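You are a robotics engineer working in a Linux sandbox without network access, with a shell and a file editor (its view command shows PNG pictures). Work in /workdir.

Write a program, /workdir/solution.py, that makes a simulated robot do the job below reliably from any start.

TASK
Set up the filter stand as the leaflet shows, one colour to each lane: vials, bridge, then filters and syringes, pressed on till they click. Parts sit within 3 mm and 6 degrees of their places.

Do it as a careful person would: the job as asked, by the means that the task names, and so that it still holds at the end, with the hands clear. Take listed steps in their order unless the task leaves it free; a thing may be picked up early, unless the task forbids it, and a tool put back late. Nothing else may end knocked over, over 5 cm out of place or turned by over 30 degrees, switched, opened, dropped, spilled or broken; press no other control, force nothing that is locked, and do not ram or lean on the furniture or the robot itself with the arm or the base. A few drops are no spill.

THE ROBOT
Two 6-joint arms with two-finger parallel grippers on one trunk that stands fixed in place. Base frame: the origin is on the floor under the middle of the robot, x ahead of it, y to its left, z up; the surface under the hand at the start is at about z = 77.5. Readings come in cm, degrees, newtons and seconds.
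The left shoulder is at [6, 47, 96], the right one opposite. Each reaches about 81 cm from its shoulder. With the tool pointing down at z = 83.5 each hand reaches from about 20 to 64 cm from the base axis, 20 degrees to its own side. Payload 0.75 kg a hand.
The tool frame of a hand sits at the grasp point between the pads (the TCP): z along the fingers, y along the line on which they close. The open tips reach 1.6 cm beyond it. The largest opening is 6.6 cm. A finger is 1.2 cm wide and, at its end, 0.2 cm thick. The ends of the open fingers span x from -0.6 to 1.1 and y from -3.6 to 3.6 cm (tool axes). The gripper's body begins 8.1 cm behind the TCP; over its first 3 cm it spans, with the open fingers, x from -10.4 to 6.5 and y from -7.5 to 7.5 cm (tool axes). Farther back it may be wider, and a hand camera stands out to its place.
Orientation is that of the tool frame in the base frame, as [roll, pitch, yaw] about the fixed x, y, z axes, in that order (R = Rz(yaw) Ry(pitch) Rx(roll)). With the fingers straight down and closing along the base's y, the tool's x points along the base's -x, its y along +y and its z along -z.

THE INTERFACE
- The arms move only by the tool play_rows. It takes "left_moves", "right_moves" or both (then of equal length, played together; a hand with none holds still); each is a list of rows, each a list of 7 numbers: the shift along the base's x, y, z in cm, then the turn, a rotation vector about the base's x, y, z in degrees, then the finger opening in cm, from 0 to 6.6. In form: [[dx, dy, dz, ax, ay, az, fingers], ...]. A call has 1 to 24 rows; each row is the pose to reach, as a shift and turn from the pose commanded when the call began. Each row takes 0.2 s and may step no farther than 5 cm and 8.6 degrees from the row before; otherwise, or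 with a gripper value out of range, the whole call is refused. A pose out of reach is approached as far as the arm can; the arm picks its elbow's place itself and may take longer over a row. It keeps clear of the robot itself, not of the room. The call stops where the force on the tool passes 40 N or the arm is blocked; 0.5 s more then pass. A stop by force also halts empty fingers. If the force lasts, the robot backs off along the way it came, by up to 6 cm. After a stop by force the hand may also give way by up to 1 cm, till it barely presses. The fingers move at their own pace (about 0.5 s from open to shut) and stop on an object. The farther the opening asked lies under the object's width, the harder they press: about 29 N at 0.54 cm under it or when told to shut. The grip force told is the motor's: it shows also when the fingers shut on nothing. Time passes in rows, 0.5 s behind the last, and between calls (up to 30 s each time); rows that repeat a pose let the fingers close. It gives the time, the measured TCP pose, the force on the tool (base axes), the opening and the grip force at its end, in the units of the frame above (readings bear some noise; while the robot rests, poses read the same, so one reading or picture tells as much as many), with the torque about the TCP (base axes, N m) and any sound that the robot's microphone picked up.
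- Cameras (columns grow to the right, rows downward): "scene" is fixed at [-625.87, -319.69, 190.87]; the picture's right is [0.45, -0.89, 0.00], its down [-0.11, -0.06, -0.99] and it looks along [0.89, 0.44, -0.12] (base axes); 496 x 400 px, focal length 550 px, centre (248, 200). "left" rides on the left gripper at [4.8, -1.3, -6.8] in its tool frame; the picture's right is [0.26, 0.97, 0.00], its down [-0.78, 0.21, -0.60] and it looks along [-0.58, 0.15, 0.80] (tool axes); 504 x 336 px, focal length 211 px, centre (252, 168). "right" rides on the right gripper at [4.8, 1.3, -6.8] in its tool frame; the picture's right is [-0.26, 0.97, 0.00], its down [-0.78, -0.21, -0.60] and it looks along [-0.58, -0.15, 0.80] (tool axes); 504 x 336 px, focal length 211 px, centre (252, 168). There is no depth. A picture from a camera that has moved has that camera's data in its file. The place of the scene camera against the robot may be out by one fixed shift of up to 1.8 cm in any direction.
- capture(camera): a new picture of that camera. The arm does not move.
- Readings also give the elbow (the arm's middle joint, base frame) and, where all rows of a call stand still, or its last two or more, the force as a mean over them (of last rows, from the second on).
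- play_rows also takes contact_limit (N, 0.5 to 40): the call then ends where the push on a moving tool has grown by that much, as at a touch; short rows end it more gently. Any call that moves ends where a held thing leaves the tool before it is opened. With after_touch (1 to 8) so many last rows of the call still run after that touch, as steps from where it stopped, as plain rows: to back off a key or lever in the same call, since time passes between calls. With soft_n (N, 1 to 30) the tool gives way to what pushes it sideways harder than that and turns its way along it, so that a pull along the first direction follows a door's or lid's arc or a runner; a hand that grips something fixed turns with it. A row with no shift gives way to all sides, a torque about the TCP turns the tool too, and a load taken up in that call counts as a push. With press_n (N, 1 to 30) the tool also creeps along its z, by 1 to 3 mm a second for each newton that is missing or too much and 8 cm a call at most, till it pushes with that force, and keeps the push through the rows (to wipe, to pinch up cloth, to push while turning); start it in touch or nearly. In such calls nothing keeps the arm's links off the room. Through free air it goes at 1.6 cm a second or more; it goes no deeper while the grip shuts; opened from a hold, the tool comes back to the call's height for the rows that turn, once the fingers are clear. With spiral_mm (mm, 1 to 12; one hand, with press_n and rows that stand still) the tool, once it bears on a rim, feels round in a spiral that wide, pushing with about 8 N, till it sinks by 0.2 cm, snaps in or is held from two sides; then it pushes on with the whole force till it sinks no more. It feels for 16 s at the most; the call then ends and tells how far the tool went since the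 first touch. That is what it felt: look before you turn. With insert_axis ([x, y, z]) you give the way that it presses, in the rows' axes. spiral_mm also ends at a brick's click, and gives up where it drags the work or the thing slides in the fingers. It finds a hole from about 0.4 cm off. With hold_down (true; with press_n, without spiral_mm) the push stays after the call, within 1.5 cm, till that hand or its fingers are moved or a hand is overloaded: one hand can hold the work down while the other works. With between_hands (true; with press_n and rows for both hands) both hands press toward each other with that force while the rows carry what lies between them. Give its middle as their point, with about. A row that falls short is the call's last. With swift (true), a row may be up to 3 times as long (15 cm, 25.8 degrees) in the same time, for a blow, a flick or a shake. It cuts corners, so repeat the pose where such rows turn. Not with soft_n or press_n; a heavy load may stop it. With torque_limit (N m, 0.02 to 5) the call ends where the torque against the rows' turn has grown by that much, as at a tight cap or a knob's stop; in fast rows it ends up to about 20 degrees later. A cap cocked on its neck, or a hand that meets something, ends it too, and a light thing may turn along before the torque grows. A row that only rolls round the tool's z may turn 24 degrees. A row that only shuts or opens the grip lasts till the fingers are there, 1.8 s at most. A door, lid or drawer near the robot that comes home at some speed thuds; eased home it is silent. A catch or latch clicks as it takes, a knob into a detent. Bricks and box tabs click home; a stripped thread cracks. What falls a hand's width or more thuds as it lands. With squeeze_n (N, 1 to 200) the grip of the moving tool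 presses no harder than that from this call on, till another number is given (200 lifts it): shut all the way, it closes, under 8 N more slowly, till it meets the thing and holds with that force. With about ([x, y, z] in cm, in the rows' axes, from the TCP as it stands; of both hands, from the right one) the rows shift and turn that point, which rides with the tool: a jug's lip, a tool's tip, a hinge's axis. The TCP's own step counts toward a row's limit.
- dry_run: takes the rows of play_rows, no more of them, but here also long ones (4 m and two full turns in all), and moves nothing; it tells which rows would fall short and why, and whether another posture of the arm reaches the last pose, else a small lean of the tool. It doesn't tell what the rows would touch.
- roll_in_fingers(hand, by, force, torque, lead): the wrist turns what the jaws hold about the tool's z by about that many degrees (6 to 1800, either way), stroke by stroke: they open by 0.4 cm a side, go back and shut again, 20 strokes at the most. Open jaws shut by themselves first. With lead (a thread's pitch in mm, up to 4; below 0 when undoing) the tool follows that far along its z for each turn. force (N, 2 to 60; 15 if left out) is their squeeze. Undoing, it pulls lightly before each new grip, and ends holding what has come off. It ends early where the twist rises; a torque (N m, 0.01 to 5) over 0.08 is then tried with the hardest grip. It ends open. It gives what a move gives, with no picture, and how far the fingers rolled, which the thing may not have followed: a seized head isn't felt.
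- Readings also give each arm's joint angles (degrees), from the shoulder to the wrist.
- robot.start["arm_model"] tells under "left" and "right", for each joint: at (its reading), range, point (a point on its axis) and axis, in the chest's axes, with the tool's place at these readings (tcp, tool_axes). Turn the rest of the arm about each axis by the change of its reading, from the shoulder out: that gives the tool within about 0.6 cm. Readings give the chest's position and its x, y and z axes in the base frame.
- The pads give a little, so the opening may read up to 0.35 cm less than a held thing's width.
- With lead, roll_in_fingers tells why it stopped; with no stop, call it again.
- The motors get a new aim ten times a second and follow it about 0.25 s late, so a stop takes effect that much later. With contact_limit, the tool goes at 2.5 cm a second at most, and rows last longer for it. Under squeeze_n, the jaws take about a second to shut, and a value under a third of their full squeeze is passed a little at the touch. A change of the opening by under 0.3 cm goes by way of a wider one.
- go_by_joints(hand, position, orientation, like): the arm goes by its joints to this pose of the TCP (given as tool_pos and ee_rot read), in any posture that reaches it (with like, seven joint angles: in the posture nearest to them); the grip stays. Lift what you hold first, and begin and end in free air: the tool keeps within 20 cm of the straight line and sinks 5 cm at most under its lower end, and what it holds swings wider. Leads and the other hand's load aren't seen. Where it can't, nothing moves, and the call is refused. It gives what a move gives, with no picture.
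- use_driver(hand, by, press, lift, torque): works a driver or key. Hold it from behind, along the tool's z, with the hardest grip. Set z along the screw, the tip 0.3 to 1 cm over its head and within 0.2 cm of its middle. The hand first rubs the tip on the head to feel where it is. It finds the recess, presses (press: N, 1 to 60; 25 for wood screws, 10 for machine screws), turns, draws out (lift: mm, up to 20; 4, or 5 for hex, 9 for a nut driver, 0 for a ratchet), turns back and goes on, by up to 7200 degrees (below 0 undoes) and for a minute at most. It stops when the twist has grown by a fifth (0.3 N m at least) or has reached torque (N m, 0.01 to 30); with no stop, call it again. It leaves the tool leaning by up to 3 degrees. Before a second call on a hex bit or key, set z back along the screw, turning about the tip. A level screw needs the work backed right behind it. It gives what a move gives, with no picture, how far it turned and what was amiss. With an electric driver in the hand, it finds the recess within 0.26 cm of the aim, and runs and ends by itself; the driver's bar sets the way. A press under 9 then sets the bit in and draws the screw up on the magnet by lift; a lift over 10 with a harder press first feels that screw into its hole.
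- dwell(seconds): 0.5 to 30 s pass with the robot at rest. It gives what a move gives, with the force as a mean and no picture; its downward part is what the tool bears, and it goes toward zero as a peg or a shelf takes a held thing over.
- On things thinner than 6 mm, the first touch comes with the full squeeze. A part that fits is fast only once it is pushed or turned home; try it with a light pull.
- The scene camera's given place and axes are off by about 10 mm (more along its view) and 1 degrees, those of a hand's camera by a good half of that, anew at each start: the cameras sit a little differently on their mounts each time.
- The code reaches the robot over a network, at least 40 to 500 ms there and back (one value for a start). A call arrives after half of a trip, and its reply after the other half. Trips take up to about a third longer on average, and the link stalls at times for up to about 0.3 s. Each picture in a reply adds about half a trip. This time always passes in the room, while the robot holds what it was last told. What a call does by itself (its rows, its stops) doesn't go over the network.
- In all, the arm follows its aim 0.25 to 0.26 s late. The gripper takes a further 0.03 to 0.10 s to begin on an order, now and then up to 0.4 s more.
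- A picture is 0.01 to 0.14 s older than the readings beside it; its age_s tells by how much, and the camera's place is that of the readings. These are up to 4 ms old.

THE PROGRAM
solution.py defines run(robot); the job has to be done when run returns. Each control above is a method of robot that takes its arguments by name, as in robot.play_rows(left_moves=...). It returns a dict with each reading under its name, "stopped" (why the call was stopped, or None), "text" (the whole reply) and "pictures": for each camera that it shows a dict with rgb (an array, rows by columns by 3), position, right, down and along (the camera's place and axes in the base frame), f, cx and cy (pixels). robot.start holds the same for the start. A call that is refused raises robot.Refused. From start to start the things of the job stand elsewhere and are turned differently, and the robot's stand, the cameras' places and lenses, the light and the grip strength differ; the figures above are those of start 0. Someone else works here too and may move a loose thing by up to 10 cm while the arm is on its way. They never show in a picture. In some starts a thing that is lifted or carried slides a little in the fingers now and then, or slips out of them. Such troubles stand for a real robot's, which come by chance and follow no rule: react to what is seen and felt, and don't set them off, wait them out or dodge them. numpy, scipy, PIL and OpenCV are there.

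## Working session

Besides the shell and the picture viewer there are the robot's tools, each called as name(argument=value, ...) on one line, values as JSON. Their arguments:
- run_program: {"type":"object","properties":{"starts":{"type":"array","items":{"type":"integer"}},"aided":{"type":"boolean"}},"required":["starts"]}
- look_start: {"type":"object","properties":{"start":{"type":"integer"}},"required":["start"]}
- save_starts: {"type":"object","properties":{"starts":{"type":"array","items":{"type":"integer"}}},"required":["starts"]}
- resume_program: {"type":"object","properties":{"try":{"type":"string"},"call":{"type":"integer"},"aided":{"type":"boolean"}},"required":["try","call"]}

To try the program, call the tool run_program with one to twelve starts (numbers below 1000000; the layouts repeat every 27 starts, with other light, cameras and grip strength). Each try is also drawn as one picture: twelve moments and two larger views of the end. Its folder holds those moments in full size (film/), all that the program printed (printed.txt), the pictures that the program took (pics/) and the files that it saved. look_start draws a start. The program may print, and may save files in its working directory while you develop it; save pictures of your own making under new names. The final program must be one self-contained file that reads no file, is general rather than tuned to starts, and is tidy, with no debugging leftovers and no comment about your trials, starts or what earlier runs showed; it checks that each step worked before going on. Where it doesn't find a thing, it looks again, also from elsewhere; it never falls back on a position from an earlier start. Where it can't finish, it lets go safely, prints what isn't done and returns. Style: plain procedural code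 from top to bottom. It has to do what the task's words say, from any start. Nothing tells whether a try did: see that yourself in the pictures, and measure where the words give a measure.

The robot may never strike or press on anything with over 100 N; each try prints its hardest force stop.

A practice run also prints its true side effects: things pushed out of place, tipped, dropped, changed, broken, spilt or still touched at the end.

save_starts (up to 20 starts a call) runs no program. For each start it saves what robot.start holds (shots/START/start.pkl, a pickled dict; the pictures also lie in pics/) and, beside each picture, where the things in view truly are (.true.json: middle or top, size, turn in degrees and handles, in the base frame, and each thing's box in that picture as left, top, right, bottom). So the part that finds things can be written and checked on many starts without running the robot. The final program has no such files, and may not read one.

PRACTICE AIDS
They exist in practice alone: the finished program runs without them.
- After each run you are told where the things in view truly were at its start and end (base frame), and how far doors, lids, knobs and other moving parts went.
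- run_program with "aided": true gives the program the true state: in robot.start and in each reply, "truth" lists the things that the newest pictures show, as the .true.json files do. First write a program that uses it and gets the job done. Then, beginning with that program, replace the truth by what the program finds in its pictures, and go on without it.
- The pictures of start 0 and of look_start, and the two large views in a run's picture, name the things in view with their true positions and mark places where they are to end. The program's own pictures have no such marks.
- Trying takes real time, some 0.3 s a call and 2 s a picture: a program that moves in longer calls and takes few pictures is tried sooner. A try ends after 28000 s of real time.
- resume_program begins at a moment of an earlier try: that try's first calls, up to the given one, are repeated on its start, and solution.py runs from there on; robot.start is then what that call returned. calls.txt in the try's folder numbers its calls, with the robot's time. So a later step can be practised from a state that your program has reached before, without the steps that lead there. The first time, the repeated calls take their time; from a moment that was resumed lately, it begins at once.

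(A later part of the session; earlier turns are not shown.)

```bash
cd /workdir && cat src/e_world.py
```

```text
# ---------------------------------------------------------------- what is known of arms and things

PARTS = [colour + ' ' + kind for kind in ('vial', 'filter', 'syringe') for colour in COLOURS]
SUPPORTS = ['stand', 'filter block', 'syringe block']
NAMES = ['stand', 'bridge'] + PARTS + SUPPORTS[1:] + ['monitor']
SIZE = 2 * 27 + 6 * len(NAMES)
ORIGIN = np.zeros(3), EYE
CAL_SIGMA = np.r_[[2.5] * 6, .01, .7, .7, .5, .5, .2, .6, .6, .4, [.06] * 3, [.15] * 3]
SHAPE_SIGMA = np.array([.012, .012, .012, .06, .06, .06])
GRIPPED, SLIPPED, NUDGED = [.15, .03, .15, 1.5, 3, 1.5], [.4, .05, .4, 2, 8, 2], [.5, .5, 0, 0, 0, 3]
THINGS = {}
COV = np.zeros((SIZE, SIZE))


def reset_belief(states, sigma):
    COV[states] = COV[:, states] = 0
    COV[states, states] = np.diag(np.square(sigma))


def spread(name, pose, sigma):
    """The covariance of a thing's pose, from sigma along and about the axes of the hand or the support that it is on."""
    A = carry(pose) if THINGS[name]['on'] in ARMS else np.kron(np.eye(2), pose[1].T)
    cov = A @ np.diag(np.square(sigma)) @ A.T
    if THINGS[name]['colour'] is not None:
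        cov[5] = cov[:, 5] = 0
    return cov


def loosen(name, sigma):
    """Allows for a thing having shifted."""
    thing = THINGS[name]
    COV[thing['states'], thing['states']] += spread(name, thing['pose'], sigma)


def put(name, on, pose, sigma):
    """Takes a thing to be at this pose on the table (None), on another thing or in a hand."""
    THINGS[name].update(on=on, pose=pose)
    reset_belief(THINGS[name]['states'], np.zeros(6))
    loosen(name, sigma)


def known(kinds=None):
    return [name for name, thing in THINGS.items() if thing['pose'] is not None and (kinds is None or thing['kind'] in kinds)]


def where(name):
    if name is None:
        return ORIGIN
    if name in ARMS:
        return jaw(name)
    return compose(where(THINGS[name]['on']), THINGS[name]['pose'])


def root(name):
    """The hand that carries a thing, or else the thing at the bottom of its stack."""
    return name if name in ARMS or THINGS[name]['on'] is None else root(THINGS[name]['on'])


def slope(name, q=None):
    """How the pose of a thing, or of a hand at the readings q, depends on all that is estimated."""
    H = np.zeros((6, SIZE))
    if name in ARMS:
        arm = ARMS[name]
        q = arm['q'] if q is None else q
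        back = np.kron(np.eye(2), true_pose(name, q, arm['cal'])[1].T)
        J = back @ jacobian(name, q + arm['cal'][:6])
        H[:, arm['states']] = np.c_[J, J * loads(name, q), back[:, :3], np.eye(6)]
    elif name is not None:
        H = carry(THINGS[name]['pose']) @ slope(THINGS[name]['on'])
        H[:, THINGS[name]['states']] = np.eye(6)
    return H


def camera(pic):
    arm = ARMS[pic['hand']]
    return compose(true_pose(pic['hand'], pic['q'], arm['cal']), arm['camera'])


def camera_slope(pic):
    arm = ARMS[pic['hand']]
    H = carry(arm['camera']) @ slope(pic['hand'], pic['q'])
    H[:, arm['camera states']] = np.eye(6)
    return H


def relation(pic, name):
    rel = compose(invert(camera(pic)), where(name))
    return rel, slope(name) - carry(rel) @ camera_slope(pic)


def age(pic):
    """The part of the jaws' offset that no model explains fades as the posture changes."""
    arm = ARMS[pic['hand']]
    keep = np.exp(-.02 - norm(pic['q'] - arm['last seen']) / 50)
    states = slice(arm['states'].stop - 6, arm['states'].stop)
    arm['cal'][15:] *= keep
    COV[states] *= keep
    COV[:, states] *= keep
    COV[states, states] += np.diag((1 - keep ** 2) * CAL_SIGMA[15:] ** 2)
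    arm['last seen'] = pic['q']


def weigh(pic, name, found):
    """The Kalman step that a fit asks for: its change of the state and of the covariance, and how surprising it is."""
    rel, H = relation(pic, name)
    PH = COV @ H.T
    gap = pose_gap(rel, found['at'])
    if THINGS[name]['colour'] is not None:
        gap[5] = 0
    doubt = SHAPE_SIGMA + np.radians(norm(gap[3:])) * np.repeat([norm(gap[:3]), norm(gap[3:])], 3)
    damping = np.eye(6) + found['info'] @ (H @ PH + np.diag(doubt ** 2))
    force = np.linalg.solve(damping, found['pull'] + found['info'] @ gap)
    return PH @ force, PH @ np.linalg.solve(damping, found['info']) @ PH.T, force @ H @ PH @ force


def absorb(step, shrink):
    for arm in ARMS.values():
        arm['cal'] += step[arm['states']]
        arm['camera'] = nudge(arm['camera'], step[arm['camera states']])
    for name in known():
        THINGS[name]['pose'] = nudge(THINGS[name]['pose'], step[THINGS[name]['states']])
    COV[:] -= (shrink + shrink.T) / 2


# ---------------------------------------------------------------- finding things in pictures

HUES = [(3, 18), (47, 20), (131, 35), (219, 25)]
REST = {'stand': 0, 'bridge': 0, 'vial': 0, 'filter': 1.0, 'syringe': .8}
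TINT = {'vial': (D['v0'], D['vr'], 9), 'filter': (D['f0'], D['fr'], 4.5), 'syringe': (D['s0'], D['sr'], 8)}
PATCH = {'stand': (-3.2, 1.94), 'bridge': (0, 2.84)}
# For a part that has fallen: where along it the middle of a coloured spot may be, and the tilts at which it comes to rest
MIDDLES = {'vial': (2.9,), 'filter': (1.45,), 'syringe': (6.7, 8.2), 'bridge': (2.8,)}
ATTITUDES = {'vial': (93, 53), 'filter': (35, 141), 'syringe': (87,), 'bridge': (-144, -90, 90, 144, 180)}
FAINT, FAIR, CLEAR = .38, .48, .55
OPAQUE = {'vial': 1, 'syringe': 4}
BARE, BARE_CORNER = np.zeros((34, 100), bool), np.array([26, -40])


def shot_pose(shot):
    axes = np.array([shot['right'], shot['down'], shot['along']]).T
    return np.array(shot['position'], float), Rot.from_matrix(axes).as_matrix()


def balanced(rgb):
    """A picture without its colour cast; most of the room is grey."""
    img = np.asarray(rgb, np.float32)
    pixels = img[::4, ::4].reshape(-1, 3)
    pixels = pixels[(pixels.min(1) > 35) & (pixels.max(1) < 245)]
    return img / np.median(pixels / pixels.mean(1, keepdims=True), 0).clip(.85, 1.15) if len(pixels) > 500 else img


def picture(h, shot):
    img = balanced(shot['rgb'])
    lens = np.array([shot['f'], shot['cx'] - .5, shot['cy'] - .5])
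    hue, saturation, value = cv2.split(cv2.cvtColor(cv2.GaussianBlur(img, (0, 0), .7) / 255, cv2.COLOR_RGB2HSV))
    blobs = []
    for colour, (middle, width) in enumerate(HUES):
        mask = (abs(wrap(hue - middle)) < width) & (saturation > .36) & (saturation * value > .09)
        n, labels, stats = cv2.connectedComponentsWithStats(mask.astype(np.uint8))[:3]
        for k in np.flatnonzero(stats[1:, 4] > 12) + 1:
            pixels = np.argwhere(labels == k)[:, ::-1]
            blobs.append((colour, np.c_[(pixels - lens[1:]) / lens[0], np.ones(len(pixels))]))
    q = joints(h, *compose(shot_pose(shot), invert(ARMS[h]['mount'])))
    return dict(hand=h, img=img, lens=lens, blobs=blobs, fingers=fingers(ARMS[h]['opening'], 7.5), q=q)


def find_fingers(h, pics):
    """Learns how the camera sits on the hand from the open fingers in its pictures."""
    arm = ARMS[h]
    mean = dict(pics[0], img=np.mean([pic['img'] for pic in pics], 0))
    grey = cv2.GaussianBlur(np.log(mean['img'].mean(2) + 10), (0, 0), 1)
    edges, rel = finger_outline(arm['opening']), invert(arm['mount'])
    P, u, n = edge_normals(edges, *rel, mean['lens'])
    across = np.arange(-1.8, 1.85, .12)
    shifts = np.array([[x, y, z] for z in np.arange(-2.7, 2.8, .3) for x in across for y in across])
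    u = project((P + shifts[:, None]).reshape(-1, 3), mean['lens']).reshape(len(shifts), -1, 2)
    shift = shifts[np.clip(step_across(grey, u, 3 * n), -.5, .5).mean(1).argmax()]
    cov = carry(rel) @ np.diag([.3, .3, .8, .36, .36, .36]) @ carry(rel).T
    found = fit(mean, lambda _: edges, (rel[0] + shift, rel[1]), cov, 8, rel)
    if found and found['share'] > .4:
        rel, cov = found['rel'], np.linalg.inv(found['info'] + np.linalg.inv(cov))
    arm['camera'] = invert(rel)
    arm['camera cov'] = carry(arm['camera']) @ cov @ carry(arm['camera']).T + np.diag([.02 ** 2] * 3 + [.05 ** 2] * 3)


def viewer(pic, name):
    """A function that gives the edges of a thing which nothing hides, at any pose in this picture."""
    thing, back = THINGS[name], invert(camera(pic))
    kind = thing['kind']
    others = [(compose(back, where(other)), SOLIDS[THINGS[other]['kind']]) for other in known() if other != name]

    def edges_at(rel):
        eye, up = invert(rel)[0], back[1][:, 2] @ rel[1]
        edges = silhouette(eye, up) if kind == 'bridge' and up[2] < .7 else outline(kind, thing['colour'], eye)
        P = edges[0] @ rel[1].T + rel[0]
        keep = in_picture(project(P, pic['lens']), P[:, 2])
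        if kind == 'syringe' and thing['on'] not in ARMS:
            keep &= edges[3] < BRIGHT
        keep[keep] = ~hidden(eye, edges[0][keep], SOLIDS[kind][:OPAQUE.get(kind)], -.06)
        for pose, solids in [(invert(ARMS[pic['hand']]['camera']), pic['fingers'])] + others:
            if keep.any():
                keep[keep] = ~hidden(-pose[0] @ pose[1], (P[keep] - pose[0]) @ pose[1], solids, .06)
        return [v[keep] for v in edges]
    return edges_at


def fallen(pose):
    """Whether a loose thing at this pose has tipped over, or come to rest on something else."""
    return pose[1][2, 2] < .94 or pose[0][2] > TABLE + 1.6


def lying(kind, spot, yaw, tilt, middle):
    """The pose of a part that rests on the table at this tilt, with the given point of its axis over the spot."""
    R = rz(yaw) @ turn([tilt, 0, 0])
    return np.r_[spot[:2] - middle * R[:2, 2], TABLE - (CLOUDS[kind] @ R[2]).min()], R


def clutter(name):
    """A search tree of the spots on the table that other things take."""
    others = [other for other in known() if other != name and root(other) not in ARMS]
    points = [placed(CLOUDS[THINGS[other]['kind']], where(other))[:, :2] for other in others]
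    return cKDTree(np.concatenate(points + [np.zeros((1, 2))]))


def slate_bars(pic, slate):
    """Place and bearing of the two clearest narrow bars in this map of the picture."""
    eye, axes = camera(pic)
    cells = np.moveaxis(np.mgrid[15:72:.4, -70:70:.4, TABLE + 2:TABLE + 3], 0, -1)[:, :, 0]
    u = project((cells.reshape(-1, 3) - eye) @ axes, pic['lens']).reshape(*cells.shape[:2], 2)
    plan, peaks = cv2.remap(slate, u.astype(np.float32), None, cv2.INTER_LINEAR), []
    for yaw in range(0, 180, 3):
        along, across = np.tensordot(rz(-yaw)[:2, :2], np.mgrid[-35:36, -35:36] * .4, 1)
        strips = [(abs(along) < 12.6) & (abs(across - offset) < .7) for offset in (0, -3.2, 3.2)]
        middle, *beside = [cv2.filter2D(plan, -1, strip / strip.sum()) for strip in strips]
        score = middle - np.maximum(*beside)
        peaks.append((score.max(), cells.reshape(-1, 3)[score.argmax()], yaw))
    peaks = [top for k, top in enumerate(peaks) if top[0] > max(3, peaks[k - 1][0], peaks[(k + 1) % len(peaks)][0])]
    return [top[1:] for top in sorted(peaks, key=lambda top: -top[0])[:2]]


def tipped_bridges(pic):
    """Poses at which the bridge, on its side or on its back, would explain a blue-grey bar in the picture."""
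    img, back, out = cv2.GaussianBlur(pic['img'], (0, 0), 1), invert(camera(pic)), []
    slate = np.clip(img[..., 2] - .94 * img[..., 0], 0, 24) * (img[..., 0] > .75 * img[..., 2])
    shifts = np.array([[x, y, 0] for x in np.arange(-9, 9.1, .5) for y in np.arange(-1.5, 1.6, .3)])
    for (spot, yaw), tilt in itertools.product(slate_bars(pic, slate), ATTITUDES['bridge']):
        options = []
        for angle in yaw + np.arange(-3, 3.1, 1.5):
            pose = lying('bridge', spot, angle, tilt, 2)
            rel, steps = compose(back, pose), shifts @ rz(angle).T
            P, _, n = edge_normals(silhouette(invert(rel)[0], pose[1][2]), *rel, pic['lens'])
            u = project((P + (steps @ back[1].T)[:, None]).reshape(-1, 3), pic['lens']).reshape(len(steps), -1, 2)
            contrast = step_across(slate, u, -n * .4 * pic['lens'][0] / norm(rel[0])).clip(0).sum(1)
            options.append((contrast.max(), (pose[0] + steps[contrast.argmax()], pose[1])))
        out.append(max(options, key=lambda option: option[0])[1])
    return out


def coloured_spots(pic, colours, z, area, radius=0):
    """Colour and place of the spots of about this area, were they at the height z; with radius, by a round thing's foot."""
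    (eye, axes), spots = camera(pic), []
    for colour, rays in pic['blobs']:
        rays = rays @ axes.T
        ray = rays[np.argmin(rays[:, 2] / np.linalg.norm(rays, axis=1))] if radius else rays.mean(0)
        depth = (TABLE + z - eye[2]) / min(ray[2], -1e-3)
        spot = eye + depth * ray + radius * np.r_[ray[:2], 0] / norm(ray[:2])
        size = len(rays) * (depth / pic['lens'][0]) ** 2 / norm(ray)
        if colour in colours and 15 < spot[0] < 85 and abs(spot[1]) < 85 and .15 < size / area < 2.5:
            spots.append((colour, spot))
    return spots


def patch_rows(pic, kind):
    """Level poses at which the stand or the bridge would explain pairs of coloured patches."""
    eye, spots, out = camera(pic)[0], coloured_spots(pic, range(4), PATCH[kind][1], 5.5), []
    for (i, a), (j, b) in sorted(((a, b) for a in spots for b in spots if a[0] < b[0]), key=lambda v: v[0][0] - v[1][0]):
        scale, R = (LANES[j] - LANES[i]) / max(norm(b - a), .1), rz(bearing(b - a))
        p = eye + ((a + b) / 2 - eye) * (scale if j - i > 1 else 1) - R @ [(LANES[i] + LANES[j]) / 2, *PATCH[kind]]
        if .7 < scale < 1.3 and all(norm(p - other[0]) > 4 or norm(R - other[1]) > .3 for other in out):
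            out.append((p, R))
    return out


def guesses(pic, name, tipped):
    """Poses at which a thing, upright or fallen, would explain something in the picture."""
    kind, colour = THINGS[name]['kind'], THINGS[name]['colour']
    if not tipped and kind in PATCH:
        return patch_rows(pic, kind)
    if not tipped:
        z, radius, area = TINT[kind]
        spots = coloured_spots(pic, [colour], REST[kind] + z, area, radius)
        return [(np.r_[spot[:2], TABLE + REST[kind]], EYE) for _, spot in spots]
    if kind == 'bridge':
        return tipped_bridges(pic) + [pose for pose in patch_rows(pic, kind) if fallen(pose)]
    poses = []
    for way in itertools.product(ATTITUDES[kind], MIDDLES[kind]):
        height = placed(way[1] * UP, lying(kind, UP, 0, *way))[2] - TABLE
        poses += [lying(kind, spot, yaw, *way) for _, spot in coloured_spots(pic, [colour], height, 8) if spot[0] < 70
                  for yaw in range(0, 360, 20)]
    return poses


def convincing(found, match=FAIR):
    return found is not None and found['match'] > match and found['share'] > .7 * match and found['count'] >= 14


def looseness(name, pose):
    """How far a thing that merely stands or lies somewhere may be from this pose."""
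    kind = THINGS[name]['kind']
    if fallen(pose):
        return np.array([5, 5, 3, 12, 12, 20] if pose[0][2] > TABLE + 2 else [5, 5, 1.2, 7, 7, 20])
    if kind in TINT:
        return np.array([5, 5, .3 if kind == 'vial' else .05, .7, .7, 0])
    return np.array([5, 5, .03, .1, .1, 20])


def settled(pose, name, tipped):
    """The pose of a thing that hasn't fallen, set level on the table or in its block."""
    level = np.r_[pose[0][:2], TABLE + REST.get(THINGS[name]['kind'], 0)], rz(bearing(pose[1][:, 0]))
    return pose if tipped else level


def set_loose(name, pose, share=1.0):
    """Takes a thing to stand or lie about at this pose."""
    put(name, None, settled(pose, name, fallen(pose)), looseness(name, pose) * share)


def candidates(pic, name, near=None, tipped=False):
    """All good fits of a thing to the picture, if need be only within near cm of its last place."""
    view, H, edges_at, out = camera(pic), camera_slope(pic), viewer(pic, name), []
    for pose in guesses(pic, name, tipped):
        rel, rest = compose(invert(view), pose), settled(pose, name, tipped)
        cov = carry(rel) @ H @ COV @ H.T @ carry(rel).T + np.diag(SHAPE_SIGMA ** 2)
        if near is not None and norm((pose[0] - where(name)[0])[:2]) > near + 3 * np.sqrt(cov[0, 0] + cov[1, 1]):
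            continue
        width = np.clip(pic['lens'][0] / norm(rel[0]) * (1.5 if THINGS[name]['kind'] in PATCH else .7), 3.5, 14)
        cov, prior = cov + spread(name, pose, looseness(name, rest)), compose(invert(view), rest)
        found = fit(pic, edges_at, rel, cov, width, prior)
        if tipped and convincing(found, .3):
            found = fit(pic, edges_at, found['rel'], cov, 3, prior)
        white = tipped and name == 'bridge' and convincing(found, .7) and found['count'] >= 35
        if white or (convincing(found, CLEAR) and found['tinted'] >= 40):
            found.update(pose=settled(compose(view, found['rel']), name, tipped), score=found['count'] * found['match'] ** 4)
            out.append(found)
    return out


def track(pic, name, match=FAIR):
    """Refines the belief by a thing that shows where it is expected. Gives None if it can't show there at all."""
    rel, H = relation(pic, name)
    cov = H @ COV @ H.T + np.diag(SHAPE_SIGMA ** 2)
    edges_at = viewer(pic, name)
    edges = edges_at(rel)
    if len(edges[0]) < 24:
        return None
    J = edge_slopes(edges, rel, pic['lens'])[2]
    blur = np.sqrt(np.einsum('ni,ij,nj->n', J, cov, J).max())
    found = fit(pic, edges_at, rel, cov, np.clip(2.5 * blur + 1.5, 3, pic['lens'][0] / norm(rel[0]) + 3))
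    if convincing(found, match):
        step, shrink, surprise = weigh(pic, name, found)
        if surprise < 30:
            absorb(step, shrink)
            explain(pic, outline('bridge', None, None) if SLATE in edges[3] else edges, found['rel'])
            if THINGS[name]['on'] is None and THINGS[name]['kind'] in ('vial', 'filter'):
                tell_ends(pic, name, found['rel'])
            return True
    return False


def tell_ends(pic, name, rel):
    """Sums what speaks for a part's top being its top: a vial's narrow neck, a filter's white face. Turns the belief over if need be."""
    thing, middle = THINGS[name], MIDDLES[THINGS[name]['kind']][0] * UP
    eye = invert(rel)[0] - middle
    steep, across = eye[2] / norm(eye), rz(bearing(eye))[:, 1]

    def colours(points):
        u = project(points @ rel[1].T + rel[0], pic['lens']).astype(np.float32)
        return cv2.remap(pic['img'], u[None], None, cv2.INTER_LINEAR, borderMode=cv2.BORDER_REPLICATE)[0] + 10
    if thing['kind'] == 'vial':
        light = [[[np.log(colours(s * r * across + span((z - .2) * UP, (z + .2) * UP)).mean()) for r in (1.26, 1.6)]
                  for s in (-1, 1)] for z in (.55, 5.35)]
        foot, neck = np.minimum(abs(np.diff(light)), .3).mean((1, 2))
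        thing['ends'] += (foot - neck) * (1 - steep ** 2)
    else:
        face = colours(ring(0, D['f1'] if steep > 0 else D['f0'], .75, 16, 0)[0])
        thing['ends'] += (np.median(face.min(1) / face.max(1)) - .65) * steep
    if thing['ends'] < 0:
        thing['ends'] *= -1
        set_loose(name, compose(thing['pose'], (2 * middle, turn([180, 0, 0]))), .2)


def tell_lanes(pic):
    """Which end of a fallen bridge is which shows only in its colours. Turns the belief round if they say so."""
    rel, evidence = relation(pic, 'bridge')[0], 0
    eye = invert(rel)[0]
    for k, x in enumerate(LANES):
        P = placed(ring(x, D['deck'], 1.1, 12, k)[0], rel)
        u = project(P, pic['lens'])
        colours = pic['img'][tuple(u[in_picture(u, P[:, 2])].astype(int).T[::-1])] + 10
        evidence += (colours @ (CHANNELS[k] - CHANNELS[3 - k]) / colours.max(1)).sum() / 12
    if evidence < -.6 and eye[2] - D['deck'] > .2 * norm(eye):
        thing = THINGS['bridge']
        put('bridge', thing['on'], compose(thing['pose'], (np.zeros(3), rz(180))), GRIPPED if thing['on'] else [.3, .3, .2, 2, 2, 2])


def notice_slip(pic, name):
    """Moves the belief if a part shows clearly better as slid in the fingers, or swung about their closing line."""
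    thing, edges_at = THINGS[name], viewer(pic, name)
    hand = invert(ARMS[thing['on']]['camera'])
    down = -jaw(thing['on'])[1][2] * [1, 0, 1]

    def slid(drop, angle, sigma):
        rel = compose(hand, compose((drop * down, ry(angle)), thing['pose']))
        return fit(pic, edges_at, rel, spread(name, thing['pose'], sigma) + np.diag(SHAPE_SIGMA ** 2), 6)
    still = slid(0, 0, GRIPPED)
    angles = (0,) if convincing(still) else (0, -8, 8, -16, 16, -26, 26, -38, 38)
    fits = [slid(drop, angle, SLIPPED) for drop in (0, .4, -.4, .8, 1.3) for angle in angles]
    best = max((found for found in fits if convincing(found, FAINT)), key=lambda found: found['count'], default=None)
    if best and best['count'] > 1.15 * (still['count'] if still else 0) + 4:
        put(name, thing['on'], compose(invert(hand), best['rel']), GRIPPED)


def explain(pic, edges, rel):
    """Takes the coloured spots that belong to a thing out of those that are still to be explained."""
    P = edges[0] @ rel[1].T + rel[0]
    for colour in range(4):
        u = (P[:, :2] / P[:, 2:])[edges[3] == colour].astype(np.float32)
        if len(u) > 2:
            rim = cv2.convexHull(u)
            pic['blobs'] = [(k, rays) for k, rays in pic['blobs']
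                            if k != colour or cv2.pointPolygonTest(rim, rays[:, :2].mean(0).tolist(), False) < 0]


def refind(pic, name, near):
    """Looks for a loose thing round its last place, and takes it as moved only if nothing else explains it."""
    last = where(name)
    fits = [f for f in candidates(pic, name, near, fallen(last)) if f['pose'][1][:, 2] @ last[1][:, 2] > 0]
    if not fits:
        return False
    found = max(fits, key=lambda f: f['score'])
    if fallen(last) or weigh(pic, name, found)[2] > 30 or (THINGS[name]['colour'] is None and abs(pose_gap(last, found['pose'])[5]) > 20):
        set_loose(name, found['pose'])
    absorb(*weigh(pic, name, found)[:2])
    return True


def retrack(pic, name):
    """Tracks a thing anew, allowing for the stand or block under it having been nudged."""
    before = COV.copy()
    loosen(root(name), NUDGED)
    if track(pic, name, CLEAR):
        return True
    COV[:] = before
    return False


def discover(name, pics, least=0.0, attitudes=(False,)):
    """Places a thing where most pictures agree on it, if their support is enough."""
    found = [[f for tipped in attitudes for f in candidates(pic, name, None, tipped)] for pic in pics]
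    best = least, None, None
    for pic, f in ((pic, f) for pic, fits in zip(pics, found) for f in fits):
        alike = [[g['score'] for g in fits if norm(g['pose'][0] - f['pose'][0]) < 3 and g['pose'][1][:, 2] @ f['pose'][1][:, 2] > .95]
                 for fits in found]
        best = max(best, (f['score'] + sum(max(scores, default=0) for scores in alike), pic, f), key=lambda option: option[0])
    pic, f = best[1:]
    if f:
        set_loose(name, f['pose'])
        age(pic)
        absorb(*weigh(pic, name, f)[:2])
    return f is not None


def nearest_first(pics, name):
    return sorted(pics, key=lambda pic: norm(camera(pic)[0] - where(name)[0]))


def recover(name, pics, least):
    """Finds a thing that may have fallen in the pictures, and which way round it lies."""
    if not discover(name, pics, least, (False, True)):
        return False
    THINGS[name]['ends'] = .05 if fallen(where(name)) else .4
    for pic in nearest_first(pics, name):
        age(pic)
        track(pic, name)
    return True


def place_block(kind):
    """The block lies under the row of parts that stand in it."""
    spots = np.array([where(name)[0] for name in known([kind])])
    if len(spots) > 1:
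        along = np.linalg.svd(spots[:, :2] - spots[:, :2].mean(0))[2][0]
        offsets = spots[:, :2] @ along
        middle = spots[:, :2].mean(0) + along * ((offsets.min() + offsets.max()) / 2 - offsets.mean())
        put(kind + ' block', None, (np.r_[middle, TABLE], rz(bearing(along))), [.3, .3, .03, .1, .1, 2])


def follow_block(kind, before, seen):
    """Where parts have moved and their block is gone from its place, it has taken the unseen ones along."""
    names = [name for name in known([kind, kind + ' block']) if THINGS[name]['on'] is None and not fallen(where(name))]
    shown = [name for name in names if seen[name]]
    old, new = np.array([before[name] for name in shown]), np.array([where(name)[0] for name in shown])
    if shown and not seen[kind + ' block'] and norm(new - old) > 1.5:
        R = rz(bearing(new[-1] - new[0]) - bearing(old[-1] - old[0]))
        for name in set(names) - set(shown):
            pose = new.mean(0) + R @ (where(name)[0] - old.mean(0)), R @ where(name)[1]
            set_loose(name, pose, np.array([.12, .12, 1, 1, 1, .2]))


def screen_rays(pic):
    """Eye and direction of rays through a picture, each with 1 where it meets dark blue and -1 where something else."""
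    img = cv2.resize(pic['img'], None, fx=1 / 8, fy=1 / 8, interpolation=cv2.INTER_AREA) + 1
    light = img.mean(2) / np.percentile(img.mean(2), 95)
    blue = img[..., 2] / img[..., :2].mean(2)
    blue = (blue > 1.14 * np.median(blue[light > .25])) & (light > .14) & (light < .4) & (img[..., 0] > .75 * img[..., 1])
    signs = np.where(cv2.morphologyEx(blue.astype(np.uint8), cv2.MORPH_OPEN, np.ones((2, 2), np.uint8)), 1, np.where(light > .3, -1, 0))
    cells, (eye, axes) = np.argwhere(signs), camera(pic)
    rays = np.c_[(8 * cells[:, ::-1] + 3.5 - pic['lens'][1:]) / pic['lens'][0], np.ones(len(cells))] @ axes.T
    return np.c_[np.tile(eye, (len(rays), 1)), rays, signs[tuple(cells.T)]]


def place_monitor(pics):
    """Lays the monitor's screen over the dark blue in the pictures."""
    sights = [rays for rays in map(screen_rays, pics) if (rays[:, 6] > 0).sum() > 10]
    if not sights:
        return
    eyes, rays, signs = np.split(np.concatenate(sights), [3, 6], 1)
    best = 0, np.array([55.0, 0, TABLE]), -90
    for reach, step, sweep in (((24, 90), 3, range(-60, 61, 10)), ((6, 6), 1, range(-18, 19, 3)), ((2, 2), .4, range(-5, 6))):
        middle, yaw = best[1:]
        for R in [rz(yaw + angle) for angle in sweep]:
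            E, V, slides = (eyes - middle) @ R, rays @ R, np.arange(-reach[1], reach[1] + .1, step)
            for y in np.arange(-reach[0], reach[0] + .1, step):
                t = (y - E[:, 1]) / V[:, 1]
                level = (t > 0) & (abs(E[:, 2] + t * V[:, 2] - 20.5) < 12.5)
                scores = (abs((E[:, 0] + t * V[:, 0])[level] - slides[:, None]) < 15) @ signs[level, 0]
                if scores.max() > best[0]:
                    best = scores.max(), middle + R @ [slides[scores.argmax()], y, 0], bearing(R[:, 0])
    if best[0] > .4 * (signs > 0).sum():
        put('monitor', None, (best[1], rz(best[2])), np.zeros(6))


def map_table(pics):
    """Marks the square centimetres of the table that are bare but for the things of the job."""
    cells = np.c_[np.argwhere(np.ones_like(BARE)) + BARE_CORNER, np.full(BARE.size, TABLE)]
    votes = np.zeros(len(cells))
    for pic in pics:
        eye, axes = camera(pic)
        Y = (cells - eye) @ axes
        u = project(Y, pic['lens'])
        seen = in_picture(u, Y[:, 2]) & (u[:, 1] < 115)
        if seen.sum() > 200:
            column, row = u[seen].astype(int).T
            light = pic['img'][row, column].max(1)
            vote = np.where(light < 1.7 * np.percentile(light, 30), 1, -.6)
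            for name in known(['bridge', 'vial']):
                back = invert(where(name))
                vote[hidden(placed(eye, back), placed(cells[seen], back), SOLIDS[THINGS[name]['kind']], .7)] = .01
            votes[seen] += vote
    BARE[:] = cv2.erode((votes > 0).reshape(BARE.shape).astype(np.uint8), np.ones((3, 3), np.uint8))


def study(pics):
    """Finds the things in a round of pictures, and with them the errors of the arms. Only their colours tell them apart."""
    for name in ['stand', 'bridge'] + PARTS:
        for pic in nearest_first(pics, name) if discover(name, pics) else []:
            age(pic)
            tinted = (viewer(pic, name)(relation(pic, name)[0])[3] < BRIGHT).sum()
            if tinted >= 40 and track(pic, name) is False:
                found = max(candidates(pic, name, 1), key=lambda f: f['score'], default=None)
                if found and weigh(pic, name, found)[2] < 30:
                    absorb(*weigh(pic, name, found)[:2])


def begin_belief():
    for arm in ARMS.values():
        reset_belief(arm['states'], CAL_SIGMA)
        reset_belief(arm['camera states'], np.zeros(6))
        COV[arm['camera states'], arm['camera states']] = arm['camera cov']


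def begin(start):
    note(start)
    for k, (h, arm) in enumerate(ARMS.items()):
        mount = compose(invert(read_pose(start, h)), shot_pose(start['pictures'][h]))
        arm.update({'command': arm['q'].copy(), 'lead': np.zeros(6), 'exact': False, 'grip': 6.6, 'cal': np.zeros(21),
                    'mount': mount, 'camera': mount, 'last seen': arm['q'],
                    'states': slice(27 * k, 27 * k + 21), 'camera states': slice(27 * k + 21, 27 * k + 27)})
    for k, name in enumerate(NAMES):
        colour, kind = (COLOURS.index(name.split()[0]), name.split()[1]) if name in PARTS else (None, name)
        THINGS[name] = dict(kind=kind, colour=colour, pose=None, on=None, ends=np.inf, misses=0, states=slice(54 + 6 * k, 60 + 6 * k))
```

View /workdir/view/a.png

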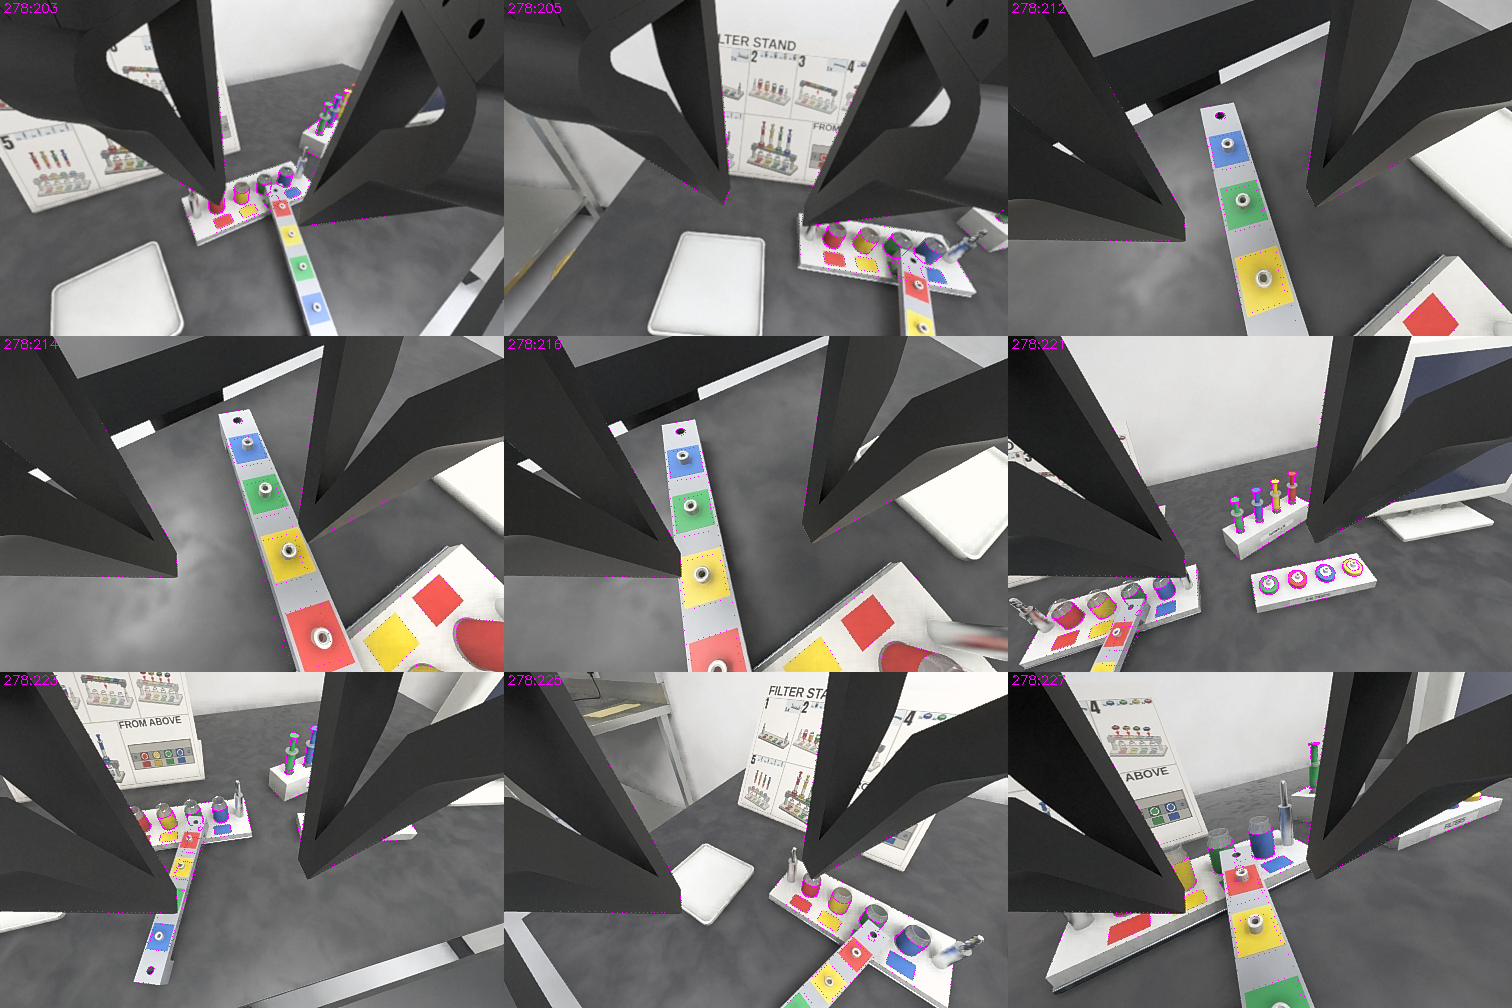

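```bash
cd /workdir && cat src/f_plan.py
```

```text
# ---------------------------------------------------------------- keeping clear of things

OTHER = {'left': 'right', 'right': 'left'}
LENS = np.array(list(itertools.product((-1, 1), repeat=3))) @ ry(-36).T + [5.3, 0, -7.85]
BODY = {h: [box(2.9, 7.5, -11.4, -8.1, -.2), hull(np.r_[LENS, [[2.6, 0, -8], [2.6, 0, -10]]] - [0, 1.4 * SIDE[h], 0]),
            box(4, 2.6, -13.6, -9, -7), box(3.8, 3.8, -23, -11)] for h in SIDE}
BODY_POINTS = {h: np.r_[cloud(BODY[h])[::4], BODY[h][1][3]] for h in SIDE}
LIMB = 5.0
PLINTH = box(21.5, 45, TABLE - 10, TABLE + 5)
MARGINS = np.array([5, 1, 5, 5, 5, 5])
HOME = (21, 31, 108, -40, 4)


def view_pose(h, view):
    x, y, z, az, tilt = view
    return np.array([x, y * SIDE[h], z], float), tool_rot(az * SIDE[h], tilt)


def placed_planes(planes, pose):
    normals = planes[:, :3] @ pose[1].T
    return np.c_[normals, planes[:, 3] - normals @ pose[0]]


def backed(pose, back, up, aside=0.0):
    """A jaw pose drawn back along the fingers, raised and shifted along the closing line."""
    return pose[0] + pose[1] @ [0, aside, -back] + up * UP, pose[1]


def surroundings(h, skip=None, other=None):
    """What a hand has to keep clear of. The other hand is where it is, or at the pose and opening given."""
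    things = [(where(name), THINGS[name]['kind']) for name in known() if root(name) != h and name != skip]
    pose, opening = other or (jaw(OTHER[h]), ARMS[OTHER[h]]['opening'])
    links = chain(OTHER[h], joints(OTHER[h], *pose))[2]
    limbs = np.concatenate([np.linspace(a, b, 12) for a, b in (links[1:3], links[2:4])])
    points = np.concatenate([placed(CLOUDS[kind], at) for at, kind in things]
                            + [placed(solid[3], pose) for solid in BODY[OTHER[h]] + fingers(opening, 9.6)] + [limbs])
    boxes = [placed_planes(solid[0], at) for at, kind in things for solid in SOLIDS[kind] if len(solid[0]) == 6]
    far = max(placed(CLOUDS[THINGS[name]['kind']], where(name))[:, 0].max() for name in known() if name != 'monitor')
    return dict(points=points, radii=np.r_[np.zeros(len(points) - len(limbs)), np.full(len(limbs), LIMB)],
                boxes=np.array(boxes + [PLINTH[0]]), far=max(far, 58), least=.12, costs={})


def outfit(opening, load=None):
    """The fingers, and the thing that they carry, as solids and points in the jaw frame."""
    solids = fingers(opening, 9.6)
    planes, points = [solid[0] for solid in solids], [finger_corners(opening, s, back) for s in (-1, 1) for back in (0, 3, 6)]
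    if load is not None:
        pose, kind = THINGS[load]['pose'], THINGS[load]['kind']
        planes += [placed_planes(solid[0], pose) for solid in SOLIDS[kind]]
        points += [placed(CLOUDS[kind][::3], pose)]
    return planes, np.concatenate(points)


def gaps(h, pose, worn, scene):
    """Room left beside the hand and under it (cm). Body and forearm count double, as they are less well known."""
    local = (scene['points'] - pose[0]) @ pose[1]
    near = abs(local + [0, 0, 3]).max(1) < 24
    local, radii = local[near], scene['radii'][near]
    beside = [((local @ planes[:, :3].T + planes[:, 3]).max(1) - radii).min(initial=9) for planes in [s[0] for s in BODY[h]] + worn[0]]
    elbow, wrist = chain(h, joints(h, *pose))[2][2:4]
    offsets, along = scene['points'] - elbow, wrist - elbow
    offsets = offsets - np.clip(offsets @ along / FORE ** 2, 0, 1)[:, None] * along
    limb = (np.sqrt((offsets ** 2).sum(1)) - scene['radii']).min() - LIMB
    P = placed(np.r_[worn[1], BODY_POINTS[h]], pose)
    under = np.minimum(P[:, 2] - TABLE, (scene['boxes'][..., :3] @ P.T + scene['boxes'][..., 3:]).max(1).min(0))
    body = under[len(worn[1]):].min(), (scene['far'] + 3 + .3 * (P[:, 2] - TABLE) - P[:, 0]).min()
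    return min((min(limb, *beside[:4], *body) - .3) / 2, *beside[4:]), under[:len(worn[1])].min()


def strain(h, pose):
    """How awkward the arm's posture is at a jaw pose; infinite where the pose is out of reach."""
    cal = ARMS[h]['cal']
    true = joints(h, pose[0] - cal[12:15], pose[1])
    q = true - cal[:6] - cal[6:12] * loads(h, true)
    if min(true[2], q[2]) < 20 or q[4] < 15 or (q < LIMITS[:, 0] + MARGINS).any() or (q > LIMITS[:, 1] - MARGINS).any():
        return np.inf
    excess = np.maximum(0, [(q[1] - 60) / 3, (48 - true[2]) / 10, (32 - q[4]) / 10, (q[4] - 105) / 10,
                            (abs(q[5]) - 140) / 15, (abs(q[3]) - 100) / 25])
    return float(excess @ excess + (q[3] / 70) ** 2)


# ---------------------------------------------------------------- choosing holds and ways

# z: height of the grip on the thing; depth: how far behind that the TCP stays; width: what the shut fingers read;
# wide and loose: openings to take it and to let go; up: rise while drawing back; lift: rise till it is free;
# laid: the tilts at which a fallen thing may be laid down again
GRIPS = {
    'vial': dict(z=4.3, depth=.3, width=2.4, wide=4.8, loose=3.7, up=2, lift=3,
                 tilts=(35, 20, 46, 5, 55, 41, 28, 63), laid=(93,)),
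    'bridge': dict(z=2.4, depth=.1, width=3.17, wide=5.2, loose=4.6, up=2, lift=4,
                   tilts=(20, 5, 28, -12, 38, -28, 46, -38), laid=(90, -90)),
    'filter': dict(z=2.0, depth=.6, width=3.16, wide=4.3, loose=4.1, up=2, lift=3,
                   tilts=(25, 36, 12, 45, 51, 57), laid=(35, 60, 141)),
    'syringe': dict(z=5.7, depth=.3, width=1.54, wide=3.6, loose=3.2, up=0, lift=5.5,
                    tilts=(50, 59, 42, 68, 79), laid=(87,)),
}
# Grips on a fallen thing: the cost of fitting it so (infinite if it's only for moving it), point, turn, depth, width, wide
FALLEN_GRIPS = {
    'vial': [(2, [0, 0, 3.9], EYE, .75, 2.5, 4.6), (np.inf, [0, 0, 1.6], EYE, .75, 2.6, 3.8),
             (np.inf, [0, 0, 2.9], turn([90, 0, 0]), .75, 5.5, 6.6)],
    'bridge': [(30, [x, 0, 3.57], rz(az), 1.0, .85, 2.8) for x in LANES[1:3] for az in (-90, 90)]
    + [(np.inf, [x, 0, .55], rz(az), .75, 2.55, 4.0) for x in (-11.3, 11.3) for az in (-90, 90)]
    + [(np.inf, [x, 0, 2.2], turn([roll, 0, 0]), .8, 1.15, 3.0) for x in (0, -5, 5) for roll in (-90, 90)],
    'filter': [(2, [0, 0, 1.45], EYE, .8, 3.16, 4.3), (np.inf, [0, 0, 2.4], EYE, 1.2, .85, 2.2)],
    'syringe': [(2, [0, 0, 5.9], EYE, 1.0, 1.54, 3.4), (np.inf, [0, 0, 2.5], EYE, 1.0, 1.54, 2.7),
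                (np.inf, [0, 0, 10.5], EYE, 1.1, .9, 2.2)],
}
WORST, DETOUR = 50.0, 9.0
FAILURES = []


def make_hold(cost, tilt, point, R, depth, width, wide):
    """A way to hold a thing: the cost of fitting it so, the jaws' pose in its frame, and the openings."""
    R = R @ tool_rot(0, tilt)
    return dict(cost=cost, pose=(point - R @ [.25, 0, depth], R), width=width, wide=wide)


def upright_hold(kind, tilt, cost=0.0, x=0.0, az=0.0):
    grip = GRIPS[kind]
    return make_hold(cost, tilt, [x, 0, grip['z'] + .07 * max(0, tilt - 63)], rz(az), grip['depth'], grip['width'], grip['wide'])


def distance(points, solids):
    """About how near the points come to the solids; below 0 if one lies inside."""
    return min((points @ solid[0][:, :3].T + solid[0][:, 3]).max(1).min() for solid in solids)


def roomy(kind, holds):
    """Those holds in which the thing touches neither the hand's body nor the open fingers, the best first."""
    def free(hold):
        tips = np.concatenate([finger[3] for finger in fingers(hold['wide'], 6)])
        return (distance(placed(CLOUDS[kind], invert(hold['pose'])), BODY['left'] + BODY['right']) > .6
                and distance(placed(tips, hold['pose']), SOLIDS[kind]) > .03)
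    return sorted(filter(free, holds), key=lambda hold: hold['cost'])


def upright_holds(kind):
    tilts = list(enumerate(GRIPS[kind]['tilts']))
    if kind != 'bridge':
        return [upright_hold(kind, tilt, .4 * k + max(0, tilt - 60) / 4) for k, tilt in tilts]
    return roomy(kind, [upright_hold(kind, tilt, .3 * k + (x / 3.2) ** 2, x, az) for k, tilt in tilts
                        for x in (0, -3, 3, -6, 6, -9.3, 9.3) for az in (0, 180)])


def fallen_holds(kind):
    least, most = min(GRIPS[kind]['tilts']), max(GRIPS[kind]['tilts'])
    return roomy(kind, [make_hold(cost + abs(tilt - np.clip(tilt, least, most)) / 4, tilt, *grip)
                        for cost, *grip in FALLEN_GRIPS[kind] for tilt in range(-175, 180, 10)])


HOLDS = {kind: upright_holds(kind) for kind in GRIPS}
ALL_HOLDS = {kind: HOLDS[kind] + fallen_holds(kind) for kind in GRIPS}
# The freedom in taking or seating a thing, with its cost: round parts may be turned, the bridge may lean a little
TWISTS = {kind: [(0, rz(angle)) for angle in range(-180, 180, 8)] for kind in GRIPS}
TWISTS['bridge'] = [(1.5 * abs(angle), turn([angle, 0, 0])) for angle in (0, -1.5, 1.5, -3, 3)]


def applied(pose, twist, hold):
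    return compose((pose[0], pose[1] @ twist), hold)


def best_twist(h, kind, pose, hold, opening, scene):
    """The cheapest way to come with a hold to a thing at this pose, grip or let go there, and leave: cost, twist."""
    key = kind, opening, np.r_[pose[0], pose[1].ravel(), hold[0], hold[1].ravel()].tobytes()
    if key not in scene['costs']:
        grip, options, best = GRIPS[kind], [], (np.inf, None)
        stops = (0, .5), (0, grip['lift']), (4, grip['up']), (2, grip['up'] / 2)
        for cost, twist in TWISTS[kind]:
            jaws = applied(pose, twist, hold)
            if abs(jaws[1][2, 1]) < .25 and jaws[1][2, 2] < .3 and strain(h, backed(jaws, *stops[0])) < WORST:
                poses = [backed(jaws, *stop) for stop in stops]
                options.append((cost + 100 * jaws[1][2, 1] ** 2 + max(strain(h, at) for at in poses[:3]), twist, poses))
        worn = outfit(opening) if options else None
        for cost, twist, poses in sorted(options, key=lambda option: option[0]):
            least, total = np.full(2, 9.0), cost
            for at in poses:
                if total < best[0]:
                    least = np.minimum(least, gaps(h, at, worn, scene))
                    total = cost + 8 * (np.maximum(0, [1.3, .45] - least) ** 2).sum() if least.min() > scene['least'] else np.inf
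            if total < best[0]:
                best = total, twist
        scene['costs'][key] = best
    return scene['costs'][key]


def plan_carry(name, start, goal, scenes, limit):
    """The best way to carry a thing from one pose to another: cost, hand, twist for taking it, number of the hold."""
    kind, best = THINGS[name]['kind'], (limit, None, None, None)
    for (k, hold), h in itertools.product(enumerate(HOLDS[kind]), ARMS):
        cost = hold['cost'] + 4 * FAILURES.count((name, h, k))
        cost += best_twist(h, kind, goal, hold['pose'], GRIPS[kind]['loose'], scenes[h])[0] if cost < best[0] else np.inf
        if cost < best[0]:
            here, twist = best_twist(h, kind, start, hold['pose'], hold['wide'], scenes[h])
            if cost + here < best[0]:
                best = cost + here, h, twist, k
    return best


def seat(name):
    """Where a part belongs: what it sits on, its pose on that, and how far under the mouth that lies."""
    kind, colour = THINGS[name]['kind'], THINGS[name]['colour']
    if kind == 'bridge':
        return 'stand', (7.1 * UP, EYE), 3.0
    if kind == 'syringe':
        return COLOURS[colour] + ' filter', (2.13 * UP, EYE), .67
    if kind == 'filter':
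        return 'bridge', (np.array([LANES[colour], 0, 2.85]), EYE), .75
    return 'stand', (np.array([LANES[colour], 0, .65]), EYE), 1.25


def seat_pose(place):
    return compose(where(place[0]), place[1])


def bare_spots(name, tilt=0):
    """Unlike poses at which a part would rest on bare table at this tilt, the handiest first."""
    kind = THINGS[name]['kind']
    taken, middle, spots = clutter(name), (where(name)[0] + where('stand')[0])[:2] / 2, []
    for yaw in range(0, 360, 20) if tilt or kind == 'bridge' else [0]:
        options = []
        for spot in np.argwhere(BARE[::2, ::2]) * 2 + BARE_CORNER:
            pose = lying(kind, spot, yaw, tilt, MIDDLES[kind][0])
            points = placed(CLOUDS[kind][::3], pose)[:, :2]
            cells = (points - BARE_CORNER).round().astype(int)
            if (cells >= 0).all() and (cells < BARE.shape).all() and BARE[tuple(cells.T)].all():
                room = taken.query(points)[0].min()
                options += [(norm(spot - middle) + 60 / room, pose)] if room > 2.5 else []
        while options:
            spots.append(min(options, key=lambda option: option[0]))
            options = [option for option in options if norm(option[1][0] - spots[-1][1][0]) > (7 if kind == 'bridge' else 3.9)]
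    return [pose for _, pose in sorted(spots, key=lambda spot: spot[0])]


def spare_seats(name):
    """Where a part may wait for another hand or hold: an empty hole of its block, or bare table."""
    kind = THINGS[name]['kind']
    if kind + ' block' not in THINGS:
        return [(None, pose, 0.0) for pose in bare_spots(name)]
    places = [(kind + ' block', (np.array([x, 0, REST[kind]]), EYE), 1.0 if kind == 'filter' else 3.0) for x in SLOTS]
    return [place for place in places if place[0] in known()
            and all(norm(where(other)[0] - seat_pose(place)[0]) > 2 for other in known([kind]) if other != name)]


def plan_route(name):
    """The next carry on a part's best route to its seat: the route's cost, hand, twist, hold, and the seat to go to."""
    kind, start, goal = THINGS[name]['kind'], where(name), seat_pose(seat(name))
    scenes = {h: surroundings(h, name, (view_pose(OTHER[h], HOME), 6.6)) for h in ARMS}
    best = *plan_carry(name, start, goal, scenes, WORST), seat(name)
    if best[0] > DETOUR + 5 and plan_carry(name, start, start, scenes, 2 * WORST)[1] and plan_carry(name, goal, goal, scenes, 2 * WORST)[1]:
        tried = 0
        for place in spare_seats(name):
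            second = plan_carry(name, seat_pose(place), goal, scenes, best[0] - DETOUR)
            first = plan_carry(name, start, seat_pose(place), scenes, best[0] - DETOUR - second[0])
            if first[1] and second[1]:
                best = DETOUR + first[0] + second[0], *first[1:], place
            tried += best[1] is not None
            if tried > (60 if kind == 'bridge' else 6):
                break
    return best


def plan_righting(name):
    """As plan_route, for a fallen part. Its route may also lead over handier ways of lying on the table."""
    kind, holds = THINGS[name]['kind'], ALL_HOLDS[THINGS[name]['kind']]
    scenes = {h: surroundings(h, name, (view_pose(OTHER[h], HOME), 6.6)) for h in ARMS}
    first = {}
    for (k, hold), h in itertools.product(enumerate(holds), ARMS):
        cost, twist = best_twist(h, kind, where(name), hold['pose'], hold['wide'], dict(scenes[h], least=-.1, costs={}))
        first[h, k] = cost + 4 * FAILURES.count((name, h, k)) + 6 * np.isinf(hold['cost']), twist
    moves = [(h, k) for rank, (h, k) in enumerate(sorted(first, key=lambda move: first[move][0]))
             if rank < 40 or k < 30 or len(HOLDS[kind]) <= k and holds[k]['cost'] < np.inf]
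    places = [seat(name)] + spare_seats(name)[:36 if kind == 'bridge' else 4]
    places += [(None, pose, 0.0) for tilt in GRIPS[kind]['laid'] for pose in bare_spots(name, tilt)[:54]]
    costs = np.array([[best_twist(h, kind, pose, holds[k]['pose'], holds[k]['wide'], scenes[h])[0] for h, k in moves]
                      for pose in map(seat_pose, places)])
    costs[0] += [holds[k]['cost'] for h, k in moves]
    onward = np.r_[0, np.full(len(places) - 1, np.inf)]
    for _ in range(3):
        onward[1:] = DETOUR + (costs[1:] + (costs + onward[:, None]).min(0)).min(1)
    total = costs + onward[:, None] + [first[move][0] for move in moves]
    total[0] += np.inf if kind == 'bridge' else 0
    i, j = np.unravel_index(total.argmin(), total.shape)
    return total[i, j], moves[j][0] if total[i, j] < np.inf else None, first[moves[j]][1], moves[j][1], places[i]


def best_order(names):
    """An order of fitting these parts in which none stands in the way of another."""
    queue, seen = [(0.0, [])], set()
    while len(queue[0][1]) < len(names):
        cost, order = heapq.heappop(queue)
        if frozenset(order) not in seen:
            seen.add(frozenset(order))
            real = {name: THINGS[name] for name in order}
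            THINGS.update({name: dict(THINGS[name], on=seat(name)[0], pose=seat(name)[1]) for name in order})
            for name in set(names) - set(order):
                heapq.heappush(queue, (cost + plan_route(name)[0] - 5, order + [name]))
            THINGS.update(real)
    return queue[0][1]


def room_along(h, stops, worn, scene, ends):
    """By how much a way through these joint readings keeps the room wanted, and the least room on it."""
    path = [q for a, b in zip(stops, stops[1:]) for q in between(h, a, b, 2.5, 8)]
    poses = [true_pose(h, q, ARMS[h]['cal']) for q in stops[:1] + path]
    run = np.cumsum([max(norm(gap[:3]), norm(gap[3:]) / 6) for gap in map(pose_gap, poses, poses[1:])])
    room = np.array([min(gaps(h, pose, worn, scene)) for pose in poses[1:]])
    wanted = np.minimum(2, np.minimum(.7 * ends[0] + .12 * (run - 4).clip(0), .7 * ends[1] + .12 * (run[-1] - run - 4).clip(0)))
    return (room - wanted).min(), room.min() - min(.2, *ends)


def find_way(h, goal):
    """Joint readings at which to stop on a clear way to the goal: lifted by the shoulder, or by way of home."""
    arm = ARMS[h]
    worn, scene = outfit(max(arm['opening'], arm['grip']), carried(h)), surroundings(h)
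    start, home = arm['q'], aim(h, *view_pose(h, HOME), arm['cal'])
    ends = [min(gaps(h, true_pose(h, q, arm['cal']), worn, scene)) for q in (start, goal)]

    def lifted(q, rise):
        reach = norm((chain(h, q)[0] - shoulder(h))[:2])
        return [q - [0, min(35, np.degrees(rise / reach)), 0, 0, 0, 0]] if rise else []
    best = -np.inf, None
    rises = sorted(((a, b) for a in (0, 5, 11, 19) for b in (0, 5, 11, 19)), key=sum)
    for middle in ([], [home]):
        for a, b in rises:
            stops = [start] + lifted(start, a) + middle + lifted(goal, b) + [goal]
            margin, room = room_along(h, stops, worn, scene, ends)
            if margin >= 0:
                return stops
            if room >= 0 and margin > best[0]:
                best = margin, stops
    return best[1] if ends[1] > -.2 else None


def carried(h):
    return next((name for name in known() if THINGS[name]['on'] == h), None)


def travel(h, pose):
    arm = ARMS[h]
    if not arm['exact']:
        synchronise(h)
    stops = find_way(h, aim(h, *pose, arm['cal'])) if np.isfinite(strain(h, pose)) else None
    return stops is not None and follow(h, eased(h, stops))


def eased(h, stops):
    path = []
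    for a, b in zip(stops, stops[1:]):
        n = 1 + int(np.ceil(1.3 * len(between(h, a, b, 4.5, 8))))
        t = np.arange(1, n + 1) / n
        path += [a + (b - a) * v for v in t - .11 * np.sin(2 * np.pi * t)]
    return path
```

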